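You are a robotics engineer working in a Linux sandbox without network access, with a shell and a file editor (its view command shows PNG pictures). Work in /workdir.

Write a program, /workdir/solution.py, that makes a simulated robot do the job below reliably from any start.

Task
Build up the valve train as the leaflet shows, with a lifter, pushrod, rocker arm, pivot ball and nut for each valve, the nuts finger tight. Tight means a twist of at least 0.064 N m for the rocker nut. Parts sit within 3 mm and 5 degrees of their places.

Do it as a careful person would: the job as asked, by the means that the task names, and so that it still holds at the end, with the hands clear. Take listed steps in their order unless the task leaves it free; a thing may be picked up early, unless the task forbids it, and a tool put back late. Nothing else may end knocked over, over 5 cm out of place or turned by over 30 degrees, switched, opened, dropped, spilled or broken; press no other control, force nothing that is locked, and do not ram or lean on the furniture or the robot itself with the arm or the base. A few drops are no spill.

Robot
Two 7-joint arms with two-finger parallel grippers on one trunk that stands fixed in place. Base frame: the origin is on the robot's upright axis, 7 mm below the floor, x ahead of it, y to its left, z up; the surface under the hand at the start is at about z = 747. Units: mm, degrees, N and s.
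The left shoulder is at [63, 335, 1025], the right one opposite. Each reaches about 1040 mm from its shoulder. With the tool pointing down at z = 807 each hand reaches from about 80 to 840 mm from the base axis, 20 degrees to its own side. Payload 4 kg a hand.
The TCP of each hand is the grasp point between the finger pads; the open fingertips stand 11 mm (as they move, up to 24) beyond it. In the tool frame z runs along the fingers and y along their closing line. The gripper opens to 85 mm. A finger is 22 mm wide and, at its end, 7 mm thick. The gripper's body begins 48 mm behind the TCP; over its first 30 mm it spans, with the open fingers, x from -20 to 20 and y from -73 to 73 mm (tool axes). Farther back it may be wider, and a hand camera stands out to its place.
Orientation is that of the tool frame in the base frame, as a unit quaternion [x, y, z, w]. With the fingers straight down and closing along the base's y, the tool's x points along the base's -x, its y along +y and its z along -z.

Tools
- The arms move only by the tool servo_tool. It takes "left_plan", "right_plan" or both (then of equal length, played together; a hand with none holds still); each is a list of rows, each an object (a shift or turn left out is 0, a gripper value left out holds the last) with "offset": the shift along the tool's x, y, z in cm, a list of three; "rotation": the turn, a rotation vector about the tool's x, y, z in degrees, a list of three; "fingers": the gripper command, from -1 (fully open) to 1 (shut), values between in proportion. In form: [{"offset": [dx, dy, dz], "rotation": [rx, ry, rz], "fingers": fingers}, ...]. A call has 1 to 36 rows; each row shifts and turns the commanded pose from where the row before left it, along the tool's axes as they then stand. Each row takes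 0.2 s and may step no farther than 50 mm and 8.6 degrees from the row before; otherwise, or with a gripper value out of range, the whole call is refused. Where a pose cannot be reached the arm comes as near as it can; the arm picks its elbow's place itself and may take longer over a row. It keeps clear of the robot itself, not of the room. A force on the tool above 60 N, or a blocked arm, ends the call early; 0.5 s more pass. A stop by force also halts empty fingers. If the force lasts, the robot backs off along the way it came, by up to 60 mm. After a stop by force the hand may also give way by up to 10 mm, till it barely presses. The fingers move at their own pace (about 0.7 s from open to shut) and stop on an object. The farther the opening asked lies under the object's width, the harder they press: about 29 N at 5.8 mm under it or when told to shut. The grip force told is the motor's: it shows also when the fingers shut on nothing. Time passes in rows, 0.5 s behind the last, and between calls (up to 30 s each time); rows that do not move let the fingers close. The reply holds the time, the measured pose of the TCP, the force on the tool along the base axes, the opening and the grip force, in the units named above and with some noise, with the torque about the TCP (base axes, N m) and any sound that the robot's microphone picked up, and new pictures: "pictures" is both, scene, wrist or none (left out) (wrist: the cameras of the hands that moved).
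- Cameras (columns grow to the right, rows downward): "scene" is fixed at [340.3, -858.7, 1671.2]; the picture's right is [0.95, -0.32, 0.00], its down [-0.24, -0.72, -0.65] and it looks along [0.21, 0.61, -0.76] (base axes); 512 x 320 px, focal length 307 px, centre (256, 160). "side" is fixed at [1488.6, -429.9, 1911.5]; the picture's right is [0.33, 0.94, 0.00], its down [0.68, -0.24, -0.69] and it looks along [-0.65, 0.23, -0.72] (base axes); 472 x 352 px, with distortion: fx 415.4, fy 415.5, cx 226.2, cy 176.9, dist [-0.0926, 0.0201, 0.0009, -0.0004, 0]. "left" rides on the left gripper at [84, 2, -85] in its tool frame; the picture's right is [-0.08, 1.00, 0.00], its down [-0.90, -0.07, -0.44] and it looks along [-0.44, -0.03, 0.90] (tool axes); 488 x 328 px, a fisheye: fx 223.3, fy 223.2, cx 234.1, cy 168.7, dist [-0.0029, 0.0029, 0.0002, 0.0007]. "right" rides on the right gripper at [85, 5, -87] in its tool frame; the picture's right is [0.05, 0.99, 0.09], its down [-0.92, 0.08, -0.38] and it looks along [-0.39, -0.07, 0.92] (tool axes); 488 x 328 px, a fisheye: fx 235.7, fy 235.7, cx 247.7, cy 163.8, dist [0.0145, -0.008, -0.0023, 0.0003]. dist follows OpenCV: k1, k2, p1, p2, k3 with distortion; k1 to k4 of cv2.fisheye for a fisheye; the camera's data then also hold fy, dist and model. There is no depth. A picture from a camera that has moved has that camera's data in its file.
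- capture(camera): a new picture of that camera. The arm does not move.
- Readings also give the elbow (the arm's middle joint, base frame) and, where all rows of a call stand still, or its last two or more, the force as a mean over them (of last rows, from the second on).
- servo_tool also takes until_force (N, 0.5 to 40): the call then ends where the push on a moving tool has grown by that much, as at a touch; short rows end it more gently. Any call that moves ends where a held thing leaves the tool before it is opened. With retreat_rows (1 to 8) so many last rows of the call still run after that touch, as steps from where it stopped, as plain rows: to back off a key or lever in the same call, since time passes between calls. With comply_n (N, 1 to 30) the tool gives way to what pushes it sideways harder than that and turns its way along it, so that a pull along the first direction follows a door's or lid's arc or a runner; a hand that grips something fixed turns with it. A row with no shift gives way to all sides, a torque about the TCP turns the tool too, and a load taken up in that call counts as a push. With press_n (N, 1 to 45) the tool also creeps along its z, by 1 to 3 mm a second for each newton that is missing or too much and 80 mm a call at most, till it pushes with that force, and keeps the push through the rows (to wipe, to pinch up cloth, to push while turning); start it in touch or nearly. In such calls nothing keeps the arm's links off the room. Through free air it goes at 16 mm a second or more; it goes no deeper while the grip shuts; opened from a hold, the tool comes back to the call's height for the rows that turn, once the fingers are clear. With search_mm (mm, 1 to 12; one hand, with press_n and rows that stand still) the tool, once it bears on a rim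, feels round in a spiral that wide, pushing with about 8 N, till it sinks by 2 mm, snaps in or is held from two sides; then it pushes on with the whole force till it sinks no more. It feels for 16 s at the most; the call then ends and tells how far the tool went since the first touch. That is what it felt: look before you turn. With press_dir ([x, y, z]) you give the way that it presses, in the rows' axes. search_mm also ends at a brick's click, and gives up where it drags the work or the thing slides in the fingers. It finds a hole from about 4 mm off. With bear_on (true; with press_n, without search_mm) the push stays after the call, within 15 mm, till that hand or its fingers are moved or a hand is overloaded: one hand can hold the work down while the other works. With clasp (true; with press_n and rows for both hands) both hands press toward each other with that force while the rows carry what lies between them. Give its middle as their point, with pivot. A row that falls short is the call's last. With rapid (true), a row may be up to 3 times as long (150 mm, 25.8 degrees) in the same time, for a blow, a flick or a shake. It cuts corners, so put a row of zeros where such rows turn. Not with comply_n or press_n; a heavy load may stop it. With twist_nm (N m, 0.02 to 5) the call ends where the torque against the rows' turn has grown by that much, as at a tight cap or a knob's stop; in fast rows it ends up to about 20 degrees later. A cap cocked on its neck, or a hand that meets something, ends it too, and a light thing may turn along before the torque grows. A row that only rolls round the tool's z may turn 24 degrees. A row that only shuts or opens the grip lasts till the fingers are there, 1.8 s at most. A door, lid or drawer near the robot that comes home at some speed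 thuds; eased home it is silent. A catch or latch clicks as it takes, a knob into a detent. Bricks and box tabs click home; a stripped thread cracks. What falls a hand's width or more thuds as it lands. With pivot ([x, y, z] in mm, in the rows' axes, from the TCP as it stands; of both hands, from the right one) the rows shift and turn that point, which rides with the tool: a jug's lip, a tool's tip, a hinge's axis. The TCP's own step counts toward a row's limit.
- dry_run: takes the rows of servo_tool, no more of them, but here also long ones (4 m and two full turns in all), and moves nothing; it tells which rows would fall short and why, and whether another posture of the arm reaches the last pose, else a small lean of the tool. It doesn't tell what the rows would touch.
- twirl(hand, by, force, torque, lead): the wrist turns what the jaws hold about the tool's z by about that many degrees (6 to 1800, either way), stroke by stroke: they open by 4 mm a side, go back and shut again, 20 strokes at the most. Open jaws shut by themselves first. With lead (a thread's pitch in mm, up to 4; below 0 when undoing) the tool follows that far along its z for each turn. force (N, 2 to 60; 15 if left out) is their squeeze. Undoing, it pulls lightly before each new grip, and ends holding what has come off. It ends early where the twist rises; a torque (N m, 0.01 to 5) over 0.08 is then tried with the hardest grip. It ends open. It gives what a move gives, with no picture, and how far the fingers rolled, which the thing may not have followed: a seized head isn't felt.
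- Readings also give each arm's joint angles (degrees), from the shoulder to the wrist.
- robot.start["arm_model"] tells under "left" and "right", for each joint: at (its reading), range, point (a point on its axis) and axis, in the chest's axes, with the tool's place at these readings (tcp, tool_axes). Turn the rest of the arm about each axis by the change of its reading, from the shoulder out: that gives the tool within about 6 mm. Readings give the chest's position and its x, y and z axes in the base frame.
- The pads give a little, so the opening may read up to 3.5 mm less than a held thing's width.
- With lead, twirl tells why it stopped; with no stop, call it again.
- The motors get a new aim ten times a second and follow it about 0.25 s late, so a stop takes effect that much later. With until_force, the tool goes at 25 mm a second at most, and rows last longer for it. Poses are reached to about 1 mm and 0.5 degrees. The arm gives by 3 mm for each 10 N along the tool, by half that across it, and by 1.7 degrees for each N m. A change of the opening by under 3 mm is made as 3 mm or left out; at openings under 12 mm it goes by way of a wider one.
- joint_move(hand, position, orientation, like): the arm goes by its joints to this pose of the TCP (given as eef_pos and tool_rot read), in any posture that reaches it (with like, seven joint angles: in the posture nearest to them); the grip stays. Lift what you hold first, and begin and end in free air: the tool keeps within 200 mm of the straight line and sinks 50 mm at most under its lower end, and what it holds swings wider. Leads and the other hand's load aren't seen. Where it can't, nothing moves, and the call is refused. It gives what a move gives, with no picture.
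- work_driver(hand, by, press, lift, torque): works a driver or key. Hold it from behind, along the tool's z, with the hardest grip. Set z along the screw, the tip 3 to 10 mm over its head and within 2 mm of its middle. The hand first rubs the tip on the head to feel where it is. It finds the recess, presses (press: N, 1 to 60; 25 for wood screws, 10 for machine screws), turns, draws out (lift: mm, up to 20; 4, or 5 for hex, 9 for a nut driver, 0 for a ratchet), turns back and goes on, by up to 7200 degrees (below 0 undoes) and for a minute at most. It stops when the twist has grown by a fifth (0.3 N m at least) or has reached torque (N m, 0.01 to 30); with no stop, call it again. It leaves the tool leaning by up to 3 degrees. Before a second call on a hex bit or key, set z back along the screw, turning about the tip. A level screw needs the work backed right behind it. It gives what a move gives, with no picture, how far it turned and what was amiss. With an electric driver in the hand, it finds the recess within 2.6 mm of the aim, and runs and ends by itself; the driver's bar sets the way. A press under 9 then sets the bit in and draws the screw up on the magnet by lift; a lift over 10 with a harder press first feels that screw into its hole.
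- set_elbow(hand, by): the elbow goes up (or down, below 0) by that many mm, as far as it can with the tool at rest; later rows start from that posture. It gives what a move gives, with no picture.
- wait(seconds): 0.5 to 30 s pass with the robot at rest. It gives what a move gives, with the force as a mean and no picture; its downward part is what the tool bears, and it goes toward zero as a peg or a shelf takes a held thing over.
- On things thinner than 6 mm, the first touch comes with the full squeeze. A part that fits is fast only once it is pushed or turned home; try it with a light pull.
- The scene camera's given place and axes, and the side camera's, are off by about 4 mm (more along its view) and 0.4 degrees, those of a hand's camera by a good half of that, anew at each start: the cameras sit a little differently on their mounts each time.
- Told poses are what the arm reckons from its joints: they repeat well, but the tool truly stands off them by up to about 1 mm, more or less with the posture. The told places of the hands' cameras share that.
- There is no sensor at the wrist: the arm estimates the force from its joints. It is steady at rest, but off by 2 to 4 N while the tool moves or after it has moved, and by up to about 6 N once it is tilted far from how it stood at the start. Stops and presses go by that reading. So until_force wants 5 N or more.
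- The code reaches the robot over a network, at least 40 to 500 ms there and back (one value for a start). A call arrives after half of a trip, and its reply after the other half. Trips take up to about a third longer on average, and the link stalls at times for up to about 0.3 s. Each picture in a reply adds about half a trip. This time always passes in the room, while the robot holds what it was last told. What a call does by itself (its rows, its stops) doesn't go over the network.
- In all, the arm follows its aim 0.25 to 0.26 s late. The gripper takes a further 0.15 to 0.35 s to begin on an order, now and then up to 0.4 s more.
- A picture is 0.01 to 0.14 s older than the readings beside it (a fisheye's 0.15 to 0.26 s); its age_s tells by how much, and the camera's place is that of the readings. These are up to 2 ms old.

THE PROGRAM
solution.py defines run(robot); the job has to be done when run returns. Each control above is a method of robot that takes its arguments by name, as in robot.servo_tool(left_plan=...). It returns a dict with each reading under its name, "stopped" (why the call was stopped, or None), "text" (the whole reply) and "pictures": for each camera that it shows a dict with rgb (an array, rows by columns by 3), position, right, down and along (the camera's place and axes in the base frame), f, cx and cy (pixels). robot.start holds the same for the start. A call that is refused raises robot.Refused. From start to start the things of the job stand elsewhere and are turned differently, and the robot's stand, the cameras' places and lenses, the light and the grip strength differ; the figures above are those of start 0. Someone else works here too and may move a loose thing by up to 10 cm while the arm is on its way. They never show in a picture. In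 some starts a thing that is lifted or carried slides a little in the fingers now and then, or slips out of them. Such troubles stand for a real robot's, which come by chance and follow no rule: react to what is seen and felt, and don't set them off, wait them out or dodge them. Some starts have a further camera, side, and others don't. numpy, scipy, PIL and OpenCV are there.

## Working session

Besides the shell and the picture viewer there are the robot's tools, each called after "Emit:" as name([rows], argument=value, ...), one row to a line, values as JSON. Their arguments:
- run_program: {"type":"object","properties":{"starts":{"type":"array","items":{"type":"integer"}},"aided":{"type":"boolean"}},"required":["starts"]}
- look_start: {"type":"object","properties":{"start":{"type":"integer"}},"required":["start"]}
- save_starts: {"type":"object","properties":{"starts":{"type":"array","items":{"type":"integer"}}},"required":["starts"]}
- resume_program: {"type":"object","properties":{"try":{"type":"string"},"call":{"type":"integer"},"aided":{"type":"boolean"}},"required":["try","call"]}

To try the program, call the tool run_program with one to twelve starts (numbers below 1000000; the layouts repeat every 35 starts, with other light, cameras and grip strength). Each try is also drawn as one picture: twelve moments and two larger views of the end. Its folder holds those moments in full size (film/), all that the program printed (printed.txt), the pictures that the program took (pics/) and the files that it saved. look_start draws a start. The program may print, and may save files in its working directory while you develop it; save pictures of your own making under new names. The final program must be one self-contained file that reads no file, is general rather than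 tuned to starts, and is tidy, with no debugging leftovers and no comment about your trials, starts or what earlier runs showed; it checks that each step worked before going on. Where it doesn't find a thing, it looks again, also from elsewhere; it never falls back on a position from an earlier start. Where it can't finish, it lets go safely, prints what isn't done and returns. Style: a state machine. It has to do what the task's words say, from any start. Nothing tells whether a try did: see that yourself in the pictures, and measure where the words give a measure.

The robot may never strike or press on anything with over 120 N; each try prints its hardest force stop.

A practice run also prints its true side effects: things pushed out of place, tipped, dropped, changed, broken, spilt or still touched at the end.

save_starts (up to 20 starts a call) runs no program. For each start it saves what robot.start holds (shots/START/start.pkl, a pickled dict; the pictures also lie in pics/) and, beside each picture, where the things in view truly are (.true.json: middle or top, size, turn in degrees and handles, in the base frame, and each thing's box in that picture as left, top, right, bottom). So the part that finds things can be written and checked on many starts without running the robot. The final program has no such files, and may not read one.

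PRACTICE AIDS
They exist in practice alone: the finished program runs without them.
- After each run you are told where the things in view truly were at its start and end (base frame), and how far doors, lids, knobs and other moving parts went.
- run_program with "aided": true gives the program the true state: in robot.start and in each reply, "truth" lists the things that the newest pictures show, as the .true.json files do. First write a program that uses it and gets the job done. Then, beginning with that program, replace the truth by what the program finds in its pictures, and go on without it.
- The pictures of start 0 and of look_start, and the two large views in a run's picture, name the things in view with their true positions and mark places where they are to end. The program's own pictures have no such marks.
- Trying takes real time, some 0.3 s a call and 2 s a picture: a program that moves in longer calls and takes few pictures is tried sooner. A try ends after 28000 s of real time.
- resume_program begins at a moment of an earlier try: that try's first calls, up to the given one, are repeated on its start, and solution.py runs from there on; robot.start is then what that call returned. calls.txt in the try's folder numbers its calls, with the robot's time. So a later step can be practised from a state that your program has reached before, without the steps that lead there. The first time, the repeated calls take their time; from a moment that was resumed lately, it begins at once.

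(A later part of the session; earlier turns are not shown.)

Emit:
run_program(starts=[199,167,168,169,170,171,172,173,174,175], aided=false)

```text
start 199: the program ran to its end; ended at 2711 s after 983 calls; force stops 0; side effects: none; picture: runs/059_start199/film.png
truly, at the start (base frame, mm): hydraulic lifter middle [342.0, 0.0, 764.0], turned -172.0 degrees; pushrod middle [605.0, 152.0, 817.0], turned -87.0 degrees; pressed rocker arm middle [685.0, -374.0, 748.0], turned 61.0 degrees; pivot ball middle [294.0, -288.0, 745.0], turned -12.0 degrees; hydraulic lifter middle [413.0, 183.0, 764.0], turned 179.0 degrees; pushrod middle [608.0, 104.0, 817.0], turned -87.0 degrees; pressed rocker arm middle [550.0, -326.0, 756.0], turned -71.0 degrees; pivot ball middle [375.0, -309.0, 745.0], turned 110.0 degrees; hydraulic lifter middle [581.0, 22.0, 773.0], turned 46.0 degrees; pushrod middle [611.0, 55.0, 817.0], turned -87.0 degrees; pressed rocker arm middle [322.0, -382.0, 748.0], turned 113.0 degrees; pivot ball middle [364.0, -228.0, 745.0], turned -161.0 degrees; hydraulic lifter middle [331.0, 67.0, 764.0], turned -108.0 degrees; pushrod middle [614.0, 7.0, 817.0], turned -87.0 degrees; pressed rocker arm middle [336.0, -597.0, 748.0], turned 7.0 degrees; pivot ball middle [697.0, -597.0, 745.0], turned -134.0 degrees
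truly, at the end (base frame, mm): hydraulic lifter middle [456.0, -270.0, 791.0], turned 53.0 degrees; pushrod middle [468.0, -162.0, 874.0], turned -105.0 degrees; pressed rocker arm middle [518.0, -215.0, 940.0], turned -87.0 degrees; pivot ball middle [512.0, -216.0, 940.0], turned 5.0 degrees; hydraulic lifter middle [453.0, -219.0, 791.0], turned 108.0 degrees; pushrod middle [474.0, -269.0, 874.0], turned -116.0 degrees; pressed rocker arm middle [514.0, -160.0, 940.0], turned -87.0 degrees; hydraulic lifter middle [450.0, -163.0, 791.0], turned 40.0 degrees; pushrod middle [471.0, -218.0, 874.0], turned -120.0 degrees; pressed rocker arm middle [510.0, -110.0, 940.0], turned -86.0 degrees; pivot ball middle [509.0, -160.0, 940.0], turned -93.0 degrees; hydraulic lifter middle [448.0, -113.0, 791.0], turned -22.0 degrees; pushrod middle [465.0, -111.0, 874.0], turned -140.0 degrees; pressed rocker arm middle [521.0, -266.0, 940.0], turned -87.0 degrees; pivot ball middle [505.0, -109.0, 940.0], turned -24.0 degrees; rocker nut middle [515.0, -266.0, 958.0], turned -137.0 degrees
PICK: the fingers met something above the pushrod
PICK: the fingers stand 0 mm apart on a part 8 mm wide
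Done: every part is in its place, and every nut is down and finger tight

start 167: the program ran to its end; ended at 2321 s after 812 calls; force stops 0; side effects: none; picture: runs/059_start167/film.png
truly, at the start (base frame, mm): hydraulic lifter middle [546.0, 298.0, 768.0], turned -101.0 degrees; pushrod middle [480.0, 325.0, 819.0], turned -95.0 degrees; pressed rocker arm middle [618.0, -94.0, 753.0], turned -133.0 degrees; pivot ball middle [270.0, 97.0, 750.0], turned 85.0 degrees; hydraulic lifter middle [310.0, 433.0, 768.0], turned 51.0 degrees; pushrod middle [475.0, 279.0, 819.0], turned -95.0 degrees; pressed rocker arm middle [374.0, -450.0, 753.0], turned -32.0 degrees; pivot ball middle [339.0, -146.0, 750.0], turned -82.0 degrees; hydraulic lifter middle [319.0, 254.0, 768.0], turned -165.0 degrees; pushrod middle [471.0, 233.0, 819.0], turned -95.0 degrees; pressed rocker arm middle [479.0, -447.0, 753.0], turned 12.0 degrees; pivot ball middle [286.0, -346.0, 750.0], turned 111.0 degrees; hydraulic lifter middle [534.0, 248.0, 768.0], turned 102.0 degrees; pushrod middle [467.0, 187.0, 819.0], turned -95.0 degrees; pressed rocker arm middle [435.0, -165.0, 762.0], turned 41.0 degrees; pivot ball middle [351.0, -343.0, 759.0], turned -128.0 degrees
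truly, at the end (base frame, mm): hydraulic lifter middle [411.0, -34.0, 794.0], turned 40.0 degrees; pushrod middle [429.0, -81.0, 873.0], turned 107.0 degrees; pressed rocker arm middle [466.0, 71.0, 936.0], turned -87.0 degrees; hydraulic lifter middle [413.0, -82.0, 794.0], turned 160.0 degrees; pushrod middle [427.0, -33.0, 873.0], turned 77.0 degrees; pressed rocker arm middle [472.0, -80.0, 936.0], turned -89.0 degrees; pivot ball middle [466.0, -32.0, 936.0], turned 35.0 degrees; hydraulic lifter middle [409.0, 20.0, 794.0], turned 79.0 degrees; pushrod middle [425.0, 20.0, 873.0], turned 122.0 degrees; pressed rocker arm middle [468.0, 23.0, 936.0], turned -87.0 degrees; pivot ball middle [468.0, -80.0, 936.0], turned 119.0 degrees; hydraulic lifter middle [407.0, 68.0, 794.0], turned -29.0 degrees; pushrod middle [423.0, 69.0, 873.0], turned 92.0 degrees; pressed rocker arm middle [472.0, -31.0, 936.0], turned -87.0 degrees; pivot ball middle [462.0, 70.0, 936.0], turned 37.0 degrees; rocker nut middle [462.0, 70.0, 953.0], turned -10.0 degrees
Done: every part is in its place, and every nut is down and finger tight

start 168: the program ran to its end; ended at 4019 s after 1428 calls; force stops 0; side effects: vt nut3 on the floor; picture: runs/059_start168/film.png
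truly, at the start (base frame, mm): hydraulic lifter middle [593.0, 131.0, 761.0], turned 8.0 degrees; pushrod middle [484.0, 206.0, 821.0], turned -78.0 degrees; pressed rocker arm middle [621.0, -356.0, 745.0], turned -126.0 degrees; pivot ball middle [392.0, -364.0, 751.0], turned -154.0 degrees; hydraulic lifter middle [599.0, 43.0, 761.0], turned -64.0 degrees; pushrod middle [496.0, 153.0, 821.0], turned -78.0 degrees; pressed rocker arm middle [662.0, -471.0, 744.0], turned -50.0 degrees; pivot ball middle [601.0, -502.0, 744.0], turned 92.0 degrees; hydraulic lifter middle [446.0, -50.0, 770.0], turned -10.0 degrees; pushrod middle [507.0, 100.0, 821.0], turned -78.0 degrees; pressed rocker arm middle [330.0, -477.0, 745.0], turned -79.0 degrees; pivot ball middle [414.0, -468.0, 751.0], turned 107.0 degrees; hydraulic lifter middle [291.0, 151.0, 761.0], turned -107.0 degrees; pushrod middle [519.0, 48.0, 821.0], turned -78.0 degrees; pressed rocker arm middle [367.0, -516.0, 755.0], turned -91.0 degrees; pivot ball middle [440.0, -644.0, 740.0], turned -25.0 degrees
truly, at the end (base frame, mm): hydraulic lifter middle [441.0, -214.0, 792.0], turned 116.0 degrees; pushrod middle [459.0, -96.0, 884.0], turned 75.0 degrees; pressed rocker arm middle [509.0, -95.0, 958.0], turned -89.0 degrees; pivot ball middle [505.0, -151.0, 957.0], turned -79.0 degrees; hydraulic lifter middle [439.0, -96.0, 792.0], turned 39.0 degrees; pushrod middle [459.0, -151.0, 884.0], turned -104.0 degrees; pressed rocker arm middle [512.0, -150.0, 958.0], turned -89.0 degrees; hydraulic lifter middle [440.0, -152.0, 792.0], turned 74.0 degrees; pushrod middle [460.0, -214.0, 884.0], turned -101.0 degrees; pressed rocker arm middle [511.0, -213.0, 958.0], turned -89.0 degrees; pivot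 ball middle [505.0, -214.0, 957.0], turned 20.0 degrees; hydraulic lifter middle [442.0, -271.0, 792.0], turned 157.0 degrees; pushrod middle [461.0, -270.0, 884.0], turned -106.0 degrees; pressed rocker arm middle [513.0, -270.0, 958.0], turned -89.0 degrees; pivot ball middle [506.0, -269.0, 957.0], turned -101.0 degrees; rocker nut middle [504.0, -95.0, 977.0], turned -141.0 degrees
FIT: the right hand fell short: stopped in row 8 (right hand): the held thing left the tool; the commanded pose is now the measured one
FIT: the right hand fell short: stopped in row 4 (right hand): the held thing left the tool; the commanded pose is now the measured one
Not done: 1 x nut not put on
Not done: 4 x rocker arm not seen square under a tight nut

start 169: the program ran to its end; ended at 2590 s after 818 calls; force stops 0; side effects: none; picture: runs/059_start169/film.png
truly, at the start (base frame, mm): hydraulic lifter middle [545.0, 320.0, 765.0], turned -159.0 degrees; pushrod middle [622.0, 244.0, 809.0], turned -132.0 degrees; pressed rocker arm middle [439.0, -261.0, 746.0], turned -176.0 degrees; pivot ball middle [360.0, 11.0, 736.0], turned 122.0 degrees; hydraulic lifter middle [354.0, 67.0, 755.0], turned 141.0 degrees; pushrod middle [589.0, 208.0, 809.0], turned -132.0 degrees; pressed rocker arm middle [441.0, -521.0, 740.0], turned 33.0 degrees; pivot ball middle [357.0, -459.0, 746.0], turned 172.0 degrees; hydraulic lifter middle [429.0, 61.0, 763.0], turned 157.0 degrees; pushrod middle [556.0, 171.0, 809.0], turned -132.0 degrees; pressed rocker arm middle [547.0, -454.0, 750.0], turned -36.0 degrees; pivot ball middle [584.0, -154.0, 744.0], turned -16.0 degrees; hydraulic lifter middle [420.0, 236.0, 755.0], turned 4.0 degrees; pushrod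 middle [523.0, 135.0, 809.0], turned -132.0 degrees; pressed rocker arm middle [283.0, -403.0, 740.0], turned 148.0 degrees; pivot ball middle [478.0, -423.0, 746.0], turned 73.0 degrees
truly, at the end (base frame, mm): hydraulic lifter middle [444.0, -155.0, 783.0], turned -61.0 degrees; pushrod middle [465.0, -106.0, 866.0], turned 72.0 degrees; pressed rocker arm middle [516.0, -53.0, 933.0], turned -94.0 degrees; pivot ball middle [507.0, -108.0, 933.0], turned -71.0 degrees; hydraulic lifter middle [452.0, -48.0, 783.0], turned -2.0 degrees; pushrod middle [469.0, -49.0, 866.0], turned 108.0 degrees; pressed rocker arm middle [517.0, -1.0, 933.0], turned -94.0 degrees; pivot ball middle [510.0, -52.0, 933.0], turned 106.0 degrees; hydraulic lifter middle [455.0, 3.0, 783.0], turned -132.0 degrees; pushrod middle [472.0, 1.0, 866.0], turned 115.0 degrees; pressed rocker arm middle [508.0, -160.0, 933.0], turned -94.0 degrees; pivot ball middle [514.0, -1.0, 933.0], turned 144.0 degrees; hydraulic lifter middle [448.0, -105.0, 783.0], turned 136.0 degrees; pushrod middle [462.0, -156.0, 866.0], turned 75.0 degrees; pressed rocker arm middle [513.0, -109.0, 933.0], turned -94.0 degrees; pivot ball middle [503.0, -159.0, 933.0], turned 149.0 degrees
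Done: every part is in its place, and every nut is down and finger tight

start 170: the program ran to its end; ended at 2583 s after 838 calls; force stops 0; side effects: none; picture: runs/059_start170/film.png
truly, at the start (base frame, mm): hydraulic lifter middle [580.0, 223.0, 774.0], turned 104.0 degrees; pushrod middle [496.0, 255.0, 829.0], turned -71.0 degrees; pressed rocker arm middle [628.0, -256.0, 768.0], turned -127.0 degrees; pivot ball middle [449.0, -124.0, 755.0], turned -178.0 degrees; hydraulic lifter middle [398.0, 124.0, 774.0], turned -177.0 degrees; pushrod middle [512.0, 208.0, 829.0], turned -71.0 degrees; pressed rocker arm middle [510.0, -555.0, 759.0], turned -157.0 degrees; pivot ball middle [739.0, -349.0, 755.0], turned 99.0 degrees; hydraulic lifter middle [579.0, 49.0, 782.0], turned -164.0 degrees; pushrod middle [528.0, 162.0, 829.0], turned -71.0 degrees; pressed rocker arm middle [774.0, -410.0, 759.0], turned -51.0 degrees; pivot ball middle [522.0, -354.0, 765.0], turned 111.0 degrees; hydraulic lifter middle [595.0, 388.0, 774.0], turned -46.0 degrees; pushrod middle [545.0, 115.0, 829.0], turned -71.0 degrees; pressed rocker arm middle [602.0, -432.0, 768.0], turned 55.0 degrees; pivot ball middle [435.0, -271.0, 755.0], turned 152.0 degrees
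truly, at the end (base frame, mm): hydraulic lifter middle [545.0, -118.0, 802.0], turned -142.0 degrees; pushrod middle [554.0, -8.0, 886.0], turned -90.0 degrees; pressed rocker arm middle [605.0, -56.0, 954.0], turned -85.0 degrees; pivot ball middle [596.0, -5.0, 954.0], turned 155.0 degrees; hydraulic lifter middle [536.0, -10.0, 802.0], turned 31.0 degrees; pushrod middle [558.0, -60.0, 886.0], turned -104.0 degrees; pressed rocker arm middle [614.0, -164.0, 954.0], turned -86.0 degrees; pivot ball middle [604.0, -114.0, 954.0], turned -14.0 degrees; hydraulic lifter middle [550.0, -170.0, 802.0], turned -72.0 degrees; pushrod middle [563.0, -117.0, 886.0], turned -103.0 degrees; pressed rocker arm middle [611.0, -113.0, 954.0], turned -86.0 degrees; pivot ball middle [609.0, -165.0, 954.0], turned -169.0 degrees; hydraulic lifter middle [540.0, -61.0, 802.0], turned 12.0 degrees; pushrod middle [567.0, -168.0, 886.0], turned -99.0 degrees; pressed rocker arm middle [602.0, -5.0, 954.0], turned -85.0 degrees; pivot ball middle [600.0, -56.0, 954.0], turned 42.0 degrees
Done: every part is in its place, and every nut is down and finger tight

start 171: the program ran to its end; ended at 2769 s after 1013 calls; force stops 0; side effects: none; picture: runs/059_start171/film.png
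truly, at the start (base frame, mm): hydraulic lifter middle [587.0, 144.0, 762.0], turned -76.0 degrees; pushrod middle [499.0, 278.0, 818.0], turned -90.0 degrees; pressed rocker arm middle [396.0, -561.0, 746.0], turned 105.0 degrees; pivot ball middle [340.0, -117.0, 743.0], turned 81.0 degrees; hydraulic lifter middle [653.0, 198.0, 762.0], turned 14.0 degrees; pushrod middle [499.0, 227.0, 818.0], turned -90.0 degrees; pressed rocker arm middle [405.0, -334.0, 756.0], turned 50.0 degrees; pivot ball middle [593.0, -296.0, 743.0], turned 5.0 degrees; hydraulic lifter middle [404.0, -112.0, 762.0], turned -92.0 degrees; pushrod middle [500.0, 176.0, 818.0], turned -90.0 degrees; pressed rocker arm middle [455.0, -269.0, 755.0], turned -69.0 degrees; pivot ball middle [624.0, -522.0, 743.0], turned -131.0 degrees; hydraulic lifter middle [382.0, 267.0, 773.0], turned -145.0 degrees; pushrod middle [500.0, 125.0, 818.0], turned -90.0 degrees; pressed rocker arm middle [582.0, -457.0, 756.0], turned -116.0 degrees; pivot ball middle [743.0, -259.0, 743.0], turned -2.0 degrees
truly, at the end (base frame, mm): hydraulic lifter middle [475.0, -82.0, 791.0], turned -117.0 degrees; pushrod middle [493.0, -83.0, 878.0], turned 91.0 degrees; pressed rocker arm middle [534.0, -197.0, 948.0], turned -93.0 degrees; pivot ball middle [539.0, -33.0, 947.0], turned -72.0 degrees; hydraulic lifter middle [471.0, -141.0, 791.0], turned -37.0 degrees; pushrod middle [496.0, -30.0, 878.0], turned 112.0 degrees; pressed rocker arm middle [543.0, -32.0, 948.0], turned -95.0 degrees; hydraulic lifter middle [477.0, -29.0, 791.0], turned -137.0 degrees; pushrod middle [489.0, -142.0, 878.0], turned -111.0 degrees; pressed rocker arm middle [540.0, -86.0, 948.0], turned -93.0 degrees; pivot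 ball middle [528.0, -197.0, 947.0], turned -88.0 degrees; hydraulic lifter middle [468.0, -193.0, 791.0], turned 119.0 degrees; pushrod middle [486.0, -195.0, 878.0], turned 94.0 degrees; pressed rocker arm middle [539.0, -144.0, 948.0], turned -94.0 degrees; pivot ball middle [536.0, -85.0, 947.0], turned 61.0 degrees; rocker nut middle [529.0, -197.0, 966.0], turned 165.0 degrees
FIT: the right hand fell short: stopped in row 2 (right hand): the held thing left the tool; the commanded pose is now the measured one
SET_DOWN: the right hand fell short: stopped in row 2 (right hand): the held thing left the tool; the commanded pose is now the measured one
Done: every part is in its place, and every nut is down and finger tight

start 172: the program ran to its end; ended at 2988 s after 948 calls; force stops 0; side effects: none; picture: runs/059_start172/film.png
truly, at the start (base frame, mm): hydraulic lifter middle [502.0, 148.0, 781.0], turned -106.0 degrees; pushrod middle [575.0, 348.0, 829.0], turned -98.0 degrees; pressed rocker arm middle [598.0, 36.0, 762.0], turned -163.0 degrees; pivot ball middle [375.0, -30.0, 754.0], turned -41.0 degrees; hydraulic lifter middle [664.0, 42.0, 773.0], turned 109.0 degrees; pushrod middle [568.0, 298.0, 829.0], turned -98.0 degrees; pressed rocker arm middle [696.0, -282.0, 757.0], turned 14.0 degrees; pivot ball middle [558.0, -434.0, 754.0], turned -96.0 degrees; hydraulic lifter middle [284.0, -34.0, 773.0], turned 107.0 degrees; pushrod middle [561.0, 248.0, 829.0], turned -98.0 degrees; pressed rocker arm middle [371.0, -446.0, 757.0], turned -75.0 degrees; pivot ball middle [469.0, -179.0, 757.0], turned 3.0 degrees; hydraulic lifter middle [408.0, 435.0, 773.0], turned -120.0 degrees; pushrod middle [554.0,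 198.0, 829.0], turned -98.0 degrees; pressed rocker arm middle [467.0, -231.0, 767.0], turned -59.0 degrees; pivot ball middle [559.0, -153.0, 754.0], turned 167.0 degrees
truly, at the end (base frame, mm): hydraulic lifter middle [445.0, -32.0, 802.0], turned -1.0 degrees; pushrod middle [468.0, -82.0, 888.0], turned 90.0 degrees; pressed rocker arm middle [501.0, 85.0, 957.0], turned -85.0 degrees; hydraulic lifter middle [440.0, 26.0, 802.0], turned 44.0 degrees; pushrod middle [460.0, -32.0, 889.0], turned 113.0 degrees; pressed rocker arm middle [507.0, -28.0, 946.0], turned -112.0 degrees; pivot ball middle [511.0, -78.0, 956.0], turned -36.0 degrees; hydraulic lifter middle [435.0, 79.0, 802.0], turned -37.0 degrees; pushrod middle [458.0, 28.0, 888.0], turned 105.0 degrees; pressed rocker arm middle [516.0, -78.0, 957.0], turned -85.0 degrees; pivot ball middle [494.0, 85.0, 956.0], turned -123.0 degrees; hydraulic lifter middle [450.0, -84.0, 802.0], turned -50.0 degrees; pushrod middle [453.0, 80.0, 888.0], turned 95.0 degrees; pressed rocker arm middle [507.0, 32.0, 957.0], turned -85.0 degrees; pivot ball middle [505.0, -26.0, 946.0], turned 44.0 degrees; rocker nut middle [505.0, -26.0, 975.0], turned -127.0 degrees
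TIGHTEN: the nut is not down and tight
SQUARE: the rocker arm of valve 2 does not show square
SQUARE: the rocker arm of valve 3 does not show square
SQUARE: the rocker arm of valve 2 does not show square
SQUARE: the rocker arm of valve 2 does not show square
Not done: 1 x rocker arm not seen square under a tight nut

start 173: the program ran to its end; ended at 2724 s after 960 calls; force stops 0; side effects: none; picture: runs/059_start173/film.png
truly, at the start (base frame, mm): hydraulic lifter middle [367.0, 2.0, 769.0], turned -139.0 degrees; pushrod middle [602.0, 319.0, 822.0], turned -124.0 degrees; pressed rocker arm middle [647.0, -55.0, 753.0], turned -176.0 degrees; pivot ball middle [309.0, -308.0, 750.0], turned -8.0 degrees; hydraulic lifter middle [464.0, 89.0, 776.0], turned 20.0 degrees; pushrod middle [575.0, 278.0, 822.0], turned -124.0 degrees; pressed rocker arm middle [632.0, -269.0, 753.0], turned 131.0 degrees; pivot ball middle [415.0, -450.0, 750.0], turned 134.0 degrees; hydraulic lifter middle [457.0, 297.0, 778.0], turned -65.0 degrees; pushrod middle [547.0, 238.0, 822.0], turned -124.0 degrees; pressed rocker arm middle [335.0, -173.0, 753.0], turned 171.0 degrees; pivot ball middle [442.0, -236.0, 759.0], turned -137.0 degrees; hydraulic lifter middle [339.0, 175.0, 769.0], turned 129.0 degrees; pushrod middle [520.0, 198.0, 822.0], turned -124.0 degrees; pressed rocker arm middle [702.0, -160.0, 753.0], turned 97.0 degrees; pivot ball middle [685.0, -343.0, 750.0], turned 25.0 degrees
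truly, at the end (base frame, mm): hydraulic lifter middle [461.0, -4.0, 796.0], turned 76.0 degrees; pushrod middle [474.0, -112.0, 879.0], turned 98.0 degrees; pressed rocker arm middle [520.0, -114.0, 946.0], turned -93.0 degrees; pivot ball middle [520.0, -6.0, 945.0], turned -58.0 degrees; hydraulic lifter middle [458.0, -60.0, 796.0], turned 79.0 degrees; pushrod middle [476.0, -62.0, 879.0], turned 91.0 degrees; pressed rocker arm middle [526.0, 43.0, 946.0], turned -92.0 degrees; pivot ball middle [514.0, -114.0, 945.0], turned 156.0 degrees; hydraulic lifter middle [456.0, -111.0, 796.0], turned -13.0 degrees; pushrod middle [478.0, -5.0, 879.0], turned 89.0 degrees; pressed rocker arm middle [525.0, -7.0, 946.0], turned -93.0 degrees; pivot ball middle [521.0, 44.0, 945.0], turned -47.0 degrees; hydraulic lifter middle [463.0, 46.0, 796.0], turned -23.0 degrees; pushrod middle [481.0, 46.0, 879.0], turned 87.0 degrees; pressed rocker arm middle [522.0, -64.0, 946.0], turned -92.0 degrees; pivot ball middle [517.0, -63.0, 945.0], turned -71.0 degrees
FIT: the left hand fell short: stopped in row 2 (left hand): the held thing left the tool; the commanded pose is now the measured one
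Done: every part is in its place, and every nut is down and finger tight

start 174: the program ran to its end; ended at 4410 s after 1666 calls; force stops 0; side effects: none; picture: runs/059_start174/film.png
truly, at the start (base frame, mm): hydraulic lifter middle [439.0, 33.0, 771.0], turned -160.0 degrees; pushrod middle [514.0, 280.0, 822.0], turned -155.0 degrees; pressed rocker arm middle [378.0, 5.0, 751.0], turned 170.0 degrees; pivot ball middle [569.0, -70.0, 750.0], turned 8.0 degrees; hydraulic lifter middle [614.0, 226.0, 763.0], turned -86.0 degrees; pushrod middle [521.0, 219.0, 822.0], turned -93.0 degrees; pressed rocker arm middle [498.0, -464.0, 756.0], turned -160.0 degrees; pivot ball middle [300.0, -150.0, 742.0], turned -125.0 degrees; hydraulic lifter middle [424.0, 378.0, 763.0], turned 64.0 degrees; pushrod middle [508.0, 165.0, 822.0], turned -103.0 degrees; pressed rocker arm middle [641.0, -223.0, 746.0], turned -28.0 degrees; pivot ball middle [315.0, -231.0, 742.0], turned 83.0 degrees; hydraulic lifter middle [547.0, 240.0, 774.0], turned -35.0 degrees; pushrod middle [515.0, 111.0, 822.0], turned -93.0 degrees; pressed rocker arm middle [251.0, -458.0, 746.0], turned 177.0 degrees; pivot ball middle [488.0, -252.0, 750.0], turned 100.0 degrees
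truly, at the end (base frame, mm): hydraulic lifter middle [422.0, -72.0, 793.0], turned -60.0 degrees; pushrod middle [435.0, -192.0, 885.0], turned -127.0 degrees; pressed rocker arm middle [489.0, -138.0, 960.0], turned -93.0 degrees; hydraulic lifter middle [418.0, -134.0, 793.0], turned 180.0 degrees; pushrod middle [438.0, -135.0, 885.0], turned 65.0 degrees; pressed rocker arm middle [496.0, -19.0, 959.0], turned -93.0 degrees; hydraulic lifter middle [415.0, -191.0, 793.0], turned 172.0 degrees; pushrod middle [441.0, -72.0, 885.0], turned -116.0 degrees; pressed rocker arm middle [492.0, -75.0, 960.0], turned -93.0 degrees; pivot ball middle [483.0, -138.0, 959.0], turned 22.0 degrees; hydraulic lifter middle [425.0, -16.0, 793.0], turned 120.0 degrees; pushrod middle [444.0, -17.0, 885.0], turned -19.0 degrees; pressed rocker arm middle [487.0, -194.0, 960.0], turned -93.0 degrees; pivot ball middle [480.0, -193.0, 959.0], turned 172.0 degrees; rocker nut middle [490.0, -19.0, 979.0], turned 165.0 degrees; rocker nut middle [486.0, -75.0, 979.0], turned 177.0 degrees
FIT: the left hand fell short: stopped (left hand): the held thing left the tool; the commanded pose is now the measured one
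PICK: the left hand fell short: stopped in row 4 (left hand): the held thing left the tool; the commanded pose is now the measured one
PICK: the pushrod is no longer where it was
PICK: the pushrod is no longer where it was
PICK: the left hand fell short: stopped in row 10 (left hand): the held thing left the tool; the commanded pose is now the measured one
PICK: the pushrod is no longer where it was
PICK: the fingers stand 0 mm apart on a part 8 mm wide
PICK: the left hand fell short: stopped in row 13 (left hand): the held thing left the tool; the commanded pose is now the measured one
PICK: the rocker arm is no longer where it was
FIT: the right hand fell short: stopped in row 6 (right hand): the held thing left the tool; the commanded pose is now the measured one
FIT: the right hand fell short: stopped in row 5 (right hand): the held thing left the tool; the commanded pose is now the measured one
FIT: the pivot ball does not show in the fingers as it was taken
FIT: the pivot ball has turned in the fingers
Done: every part is in its place, and every nut is down and finger tight

start 175: the program ran to its end; ended at 3603 s after 1200 calls; force stops 0; side effects: none; picture: runs/059_start175/film.png
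truly, at the start (base frame, mm): hydraulic lifter middle [613.0, 186.0, 782.0], turned -143.0 degrees; pushrod middle [677.0, 194.0, 827.0], turned -115.0 degrees; pressed rocker arm middle [465.0, -449.0, 757.0], turned -131.0 degrees; pivot ball middle [438.0, -351.0, 753.0], turned 163.0 degrees; hydraulic lifter middle [486.0, -66.0, 772.0], turned -49.0 degrees; pushrod middle [656.0, 149.0, 827.0], turned -115.0 degrees; pressed rocker arm middle [425.0, -227.0, 756.0], turned -39.0 degrees; pivot ball middle [481.0, -587.0, 753.0], turned -159.0 degrees; hydraulic lifter middle [680.0, 291.0, 772.0], turned 44.0 degrees; pushrod middle [635.0, 104.0, 827.0], turned -115.0 degrees; pressed rocker arm middle [622.0, -608.0, 756.0], turned -109.0 degrees; pivot ball middle [705.0, -620.0, 753.0], turned 98.0 degrees; hydraulic lifter middle [546.0, 312.0, 772.0], turned -84.0 degrees; pushrod middle [614.0, 59.0, 827.0], turned -115.0 degrees; pressed rocker arm middle [835.0, -436.0, 756.0], turned -11.0 degrees; pivot ball middle [805.0, -181.0, 753.0], turned -176.0 degrees
truly, at the end (base frame, mm): hydraulic lifter middle [557.0, -135.0, 800.0], turned -81.0 degrees; pushrod middle [575.0, -134.0, 885.0], turned 154.0 degrees; pressed rocker arm middle [625.0, -190.0, 953.0], turned -88.0 degrees; pivot ball middle [619.0, -190.0, 953.0], turned 163.0 degrees; hydraulic lifter middle [562.0, -244.0, 800.0], turned -1.0 degrees; pushrod middle [573.0, -83.0, 885.0], turned -123.0 degrees; pressed rocker arm middle [621.0, -80.0, 953.0], turned -88.0 degrees; pivot ball middle [621.0, -242.0, 953.0], turned -51.0 degrees; hydraulic lifter middle [556.0, -83.0, 800.0], turned 104.0 degrees; pushrod middle [578.0, -192.0, 885.0], turned -113.0 degrees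; pressed rocker arm middle [627.0, -242.0, 953.0], turned -87.0 degrees; pivot ball middle [616.0, -81.0, 952.0], turned 143.0 degrees; hydraulic lifter middle [560.0, -192.0, 800.0], turned -169.0 degrees; pushrod middle [580.0, -244.0, 885.0], turned -118.0 degrees; pressed rocker arm middle [623.0, -132.0, 953.0], turned -87.0 degrees; pivot ball middle [618.0, -132.0, 952.0], turned -156.0 degrees
FIT: the left hand fell short: stopped in row 2 (left hand): the held thing left the tool; the commanded pose is now the measured one
FIT: the right hand fell short: stopped (right hand): the held thing left the tool; the commanded pose is now the measured one
FIT: the right hand fell short: stopped (right hand): the held thing left the tool; the commanded pose is now the measured one
Done: every part is in its place, and every nut is down and finger tight
```

```bash
cd /workdir; ls; cmp solution.py final_e.py && echo same; ls runs | tail -15; wc -l solution.py src/*
```

```text
R.txt
__pycache__
build.py
cache
calib.pkl
calib2.pkl
cl.py
coarse.pkl
collect.py
crop.py
devlog.py
devrun.py
dv.py
e1.py
ed.py
final_a.py
final_b.py
final_c.py
final_d.py
final_e.py
inject.off
k1.py
layouts.txt
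lg.sh
lib.py
m1.py
m2.py
m3.py
m4.py
m5.py
m6.py
mont.py
ms.py
ok.py
pics
pm.py
resume.txt
runs
sh.py
shots
show.py
solution.py
src
src_bak1
src_bak2
src_bak27
src_bak3
start0
t1.py
t10.py
t11.py
t12.py
t13.py
t14.py
t15.py
t16.py
t17.py
t18.py
t19.py
t2.py
t20.py
t21.py
t22.py
t23.py
t24.py
t25.py
t26.py
t27.py
t28.py
t29.py
t3.py
t30.py
t31.py
t32.py
t33.py
t34.py
t35.py
t36.py
t37.py
t38.py
t39.py
t4.py
t40.py
t41.py
t42.py
t43.py
t44.py
t45.py
t46.py
t47.py
t48.py
t49.py
t5.py
t50.py
t51.py
t52.py
t53.py
t54.py
t55.py
t56.py
t57.py
t58.py
t59.py
t6.py
t60.py
t61.py
t62.py
t63.py
t64.py
t65.py
t66.py
t67.py
t68.py
t69.py
t7.py
t70.py
t71.py
t72.py
t73.py
t74.py
t75.py
t76.py
t77.py
t78.py
t79.py
t8.py
t80.py
t81.py
t82.py
t83.py
t84.py
t85.py
t86.py
t87.py
t88.py
t89.py
t9.py
tr.sh
tt.py
up.py
v
x1.py
xp.py
yaw.py
same
057_start164
057_start165
057_start166
058_start164
058_start166
059_start167
059_start168
059_start169
059_start170
059_start171
059_start172
059_start173
059_start174
059_start175
059_start199
  2707 solution.py
   195 src/a_geometry.py
   110 src/b_shapes.py
   277 src/c_vision.py
   228 src/d_arm.py
   148 src/e_ground.py
   138 src/f_parts.py
   359 src/g_finding.py
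   206 src/h_bench.py
   246 src/i_planning.py
   475 src/j_steps.py
   339 src/k_job.py
  5428 total
```

```bash
cd /workdir; ls runs/059_start172 runs/059_start172/film; ls runs/059_start172/pics | wc -l; cat runs/059_start172/printed.txt; wc -l runs/059_start172/calls.txt; tail -150 runs/059_start172/calls.txt | cut -c1-170
```

```text
runs/059_start172:
calls.txt
film
film.png
pics
printed.txt
solution.py

runs/059_start172/film:
00_0s.png
01_62s.png
02_123s.png
03_269s.png
04_422s.png
05_651s.png
06_937s.png
07_1155s.png
08_1428s.png
09_1947s.png
10_2449s.png
11_2988s.png
290
TIGHTEN: the nut is not down and tight
SQUARE: the rocker arm of valve 2 does not show square
SQUARE: the rocker arm of valve 3 does not show square
SQUARE: the rocker arm of valve 2 does not show square
SQUARE: the rocker arm of valve 2 does not show square
Not done: 1 x rocker arm not seen square under a tight nut
948 runs/059_start172/calls.txt
799 2463.6 s servo_tool
800 2467.4 s servo_tool
801 2469.0 s servo_tool
802 2470.2 s servo_tool
803 2471.9 s servo_tool
804 2473.5 s servo_tool
805 2474.8 s servo_tool
806 2476.2 s servo_tool
807 2477.9 s servo_tool
808 2480.9 s joint_move
809 2483.8 s joint_move
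810 2485.1 s servo_tool
811 2486.4 s servo_tool
812 2487.9 s servo_tool
813 2489.8 s servo_tool
814 2491.0 s servo_tool
815 2540.2 s twirl
816 2598.1 s twirl
817 2657.1 s twirl
818 2686.3 s twirl
819 2687.8 s servo_tool
820 2689.7 s servo_tool
821 2694.1 s servo_tool
822 2695.9 s servo_tool
823 2697.2 s servo_tool
824 2698.5 s servo_tool
825 2701.5 s joint_move
826 2704.5 s joint_move
827 2705.6 s servo_tool
828 2706.8 s servo_tool
829 2708.5 s servo_tool
830 2709.8 s servo_tool
831 2713.5 s joint_move
832 2714.7 s servo_tool
833 2716.0 s servo_tool
834 2718.1 s servo_tool
835 2719.6 s servo_tool
836 2724.2 s joint_move
837 2728.7 s joint_move
838 2736.7 s joint_move
839 2737.9 s servo_tool
840 2739.2 s servo_tool
841 2742.3 s servo_tool
842 2744.3 s servo_tool
843 2746.6 s servo_tool
844 2748.4 s servo_tool
845 2750.5 s servo_tool
846 2751.8 s servo_tool
847 2755.4 s joint_move
848 2756.4 s servo_tool
849 2757.7 s servo_tool
850 2759.2 s servo_tool
851 2760.8 s servo_tool
852 2762.1 s servo_tool
853 2765.1 s servo_tool
854 2767.0 s servo_tool
855 2768.8 s servo_tool
856 2770.5 s servo_tool
857 2772.6 s servo_tool
858 2773.8 s servo_tool
859 2775.7 s servo_tool
860 2780.0 s joint_move
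861 2781.4 s servo_tool
862 2782.7 s servo_tool
863 2784.1 s servo_tool
864 2786.0 s servo_tool
865 2797.8 s twirl
866 2799.3 s servo_tool
867 2801.3 s servo_tool
868 2803.8 s servo_tool
869 2805.7 s servo_tool
870 2806.8 s servo_tool
871 2808.6 s servo_tool
872 2810.1 s servo_tool
873 2811.4 s servo_tool
874 2812.8 s servo_tool
875 2814.7 s servo_tool
876 2815.9 s servo_tool
877 2827.9 s twirl
878 2829.4 s servo_tool
879 2831.3 s servo_tool
880 2833.9 s servo_tool
881 2835.8 s servo_tool
882 2836.9 s servo_tool
883 2838.3 s servo_tool
884 2840.3 s joint_move
885 2842.5 s joint_move
886 2845.7 s joint_move
887 2846.8 s servo_tool
888 2848.1 s servo_tool
889 2850.8 s joint_move
890 2853.1 s joint_move
891 2856.6 s joint_move
892 2857.7 s servo_tool
893 2858.9 s servo_tool
894 2861.0 s servo_tool
895 2862.6 s servo_tool
896 2865.6 s servo_tool
897 2867.3 s servo_tool
898 2868.9 s servo_tool
899 2870.6 s servo_tool
900 2872.7 s servo_tool
901 2874.0 s servo_tool
902 2875.8 s servo_tool
903 2880.5 s joint_move
904 2882.0 s servo_tool
905 2883.3 s servo_tool
906 2884.7 s servo_tool
907 2886.8 s servo_tool
908 2888.0 s servo_tool
909 2900.1 s twirl
910 2901.3 s servo_tool
911 2903.2 s servo_tool
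912 2905.8 s servo_tool
913 2907.7 s servo_tool
914 2908.8 s servo_tool
915 2910.1 s servo_tool
916 2913.0 s joint_move
917 2915.9 s joint_move
918 2917.0 s servo_tool
919 2918.2 s servo_tool
920 2921.9 s joint_move
921 2925.3 s joint_move
922 2926.4 s servo_tool
923 2927.6 s servo_tool
924 2929.5 s servo_tool
925 2931.3 s servo_tool
926 2932.6 s servo_tool
927 2935.6 s servo_tool
928 2938.1 s servo_tool
929 2940.4 s servo_tool
930 2942.0 s servo_tool
931 2943.7 s servo_tool
932 2945.2 s servo_tool
933 2950.7 s joint_move
934 2952.1 s servo_tool
935 2953.4 s servo_tool
936 2954.9 s servo_tool
937 2956.7 s servo_tool
938 2958.0 s servo_tool
939 2969.8 s twirl
940 2971.1 s servo_tool
941 2972.9 s servo_tool
942 2975.6 s servo_tool
943 2977.4 s servo_tool
944 2978.5 s servo_tool
945 2979.8 s servo_tool
946 2983.2 s joint_move
947 2986.4 s joint_move
948 2987.5 s servo_tool
```

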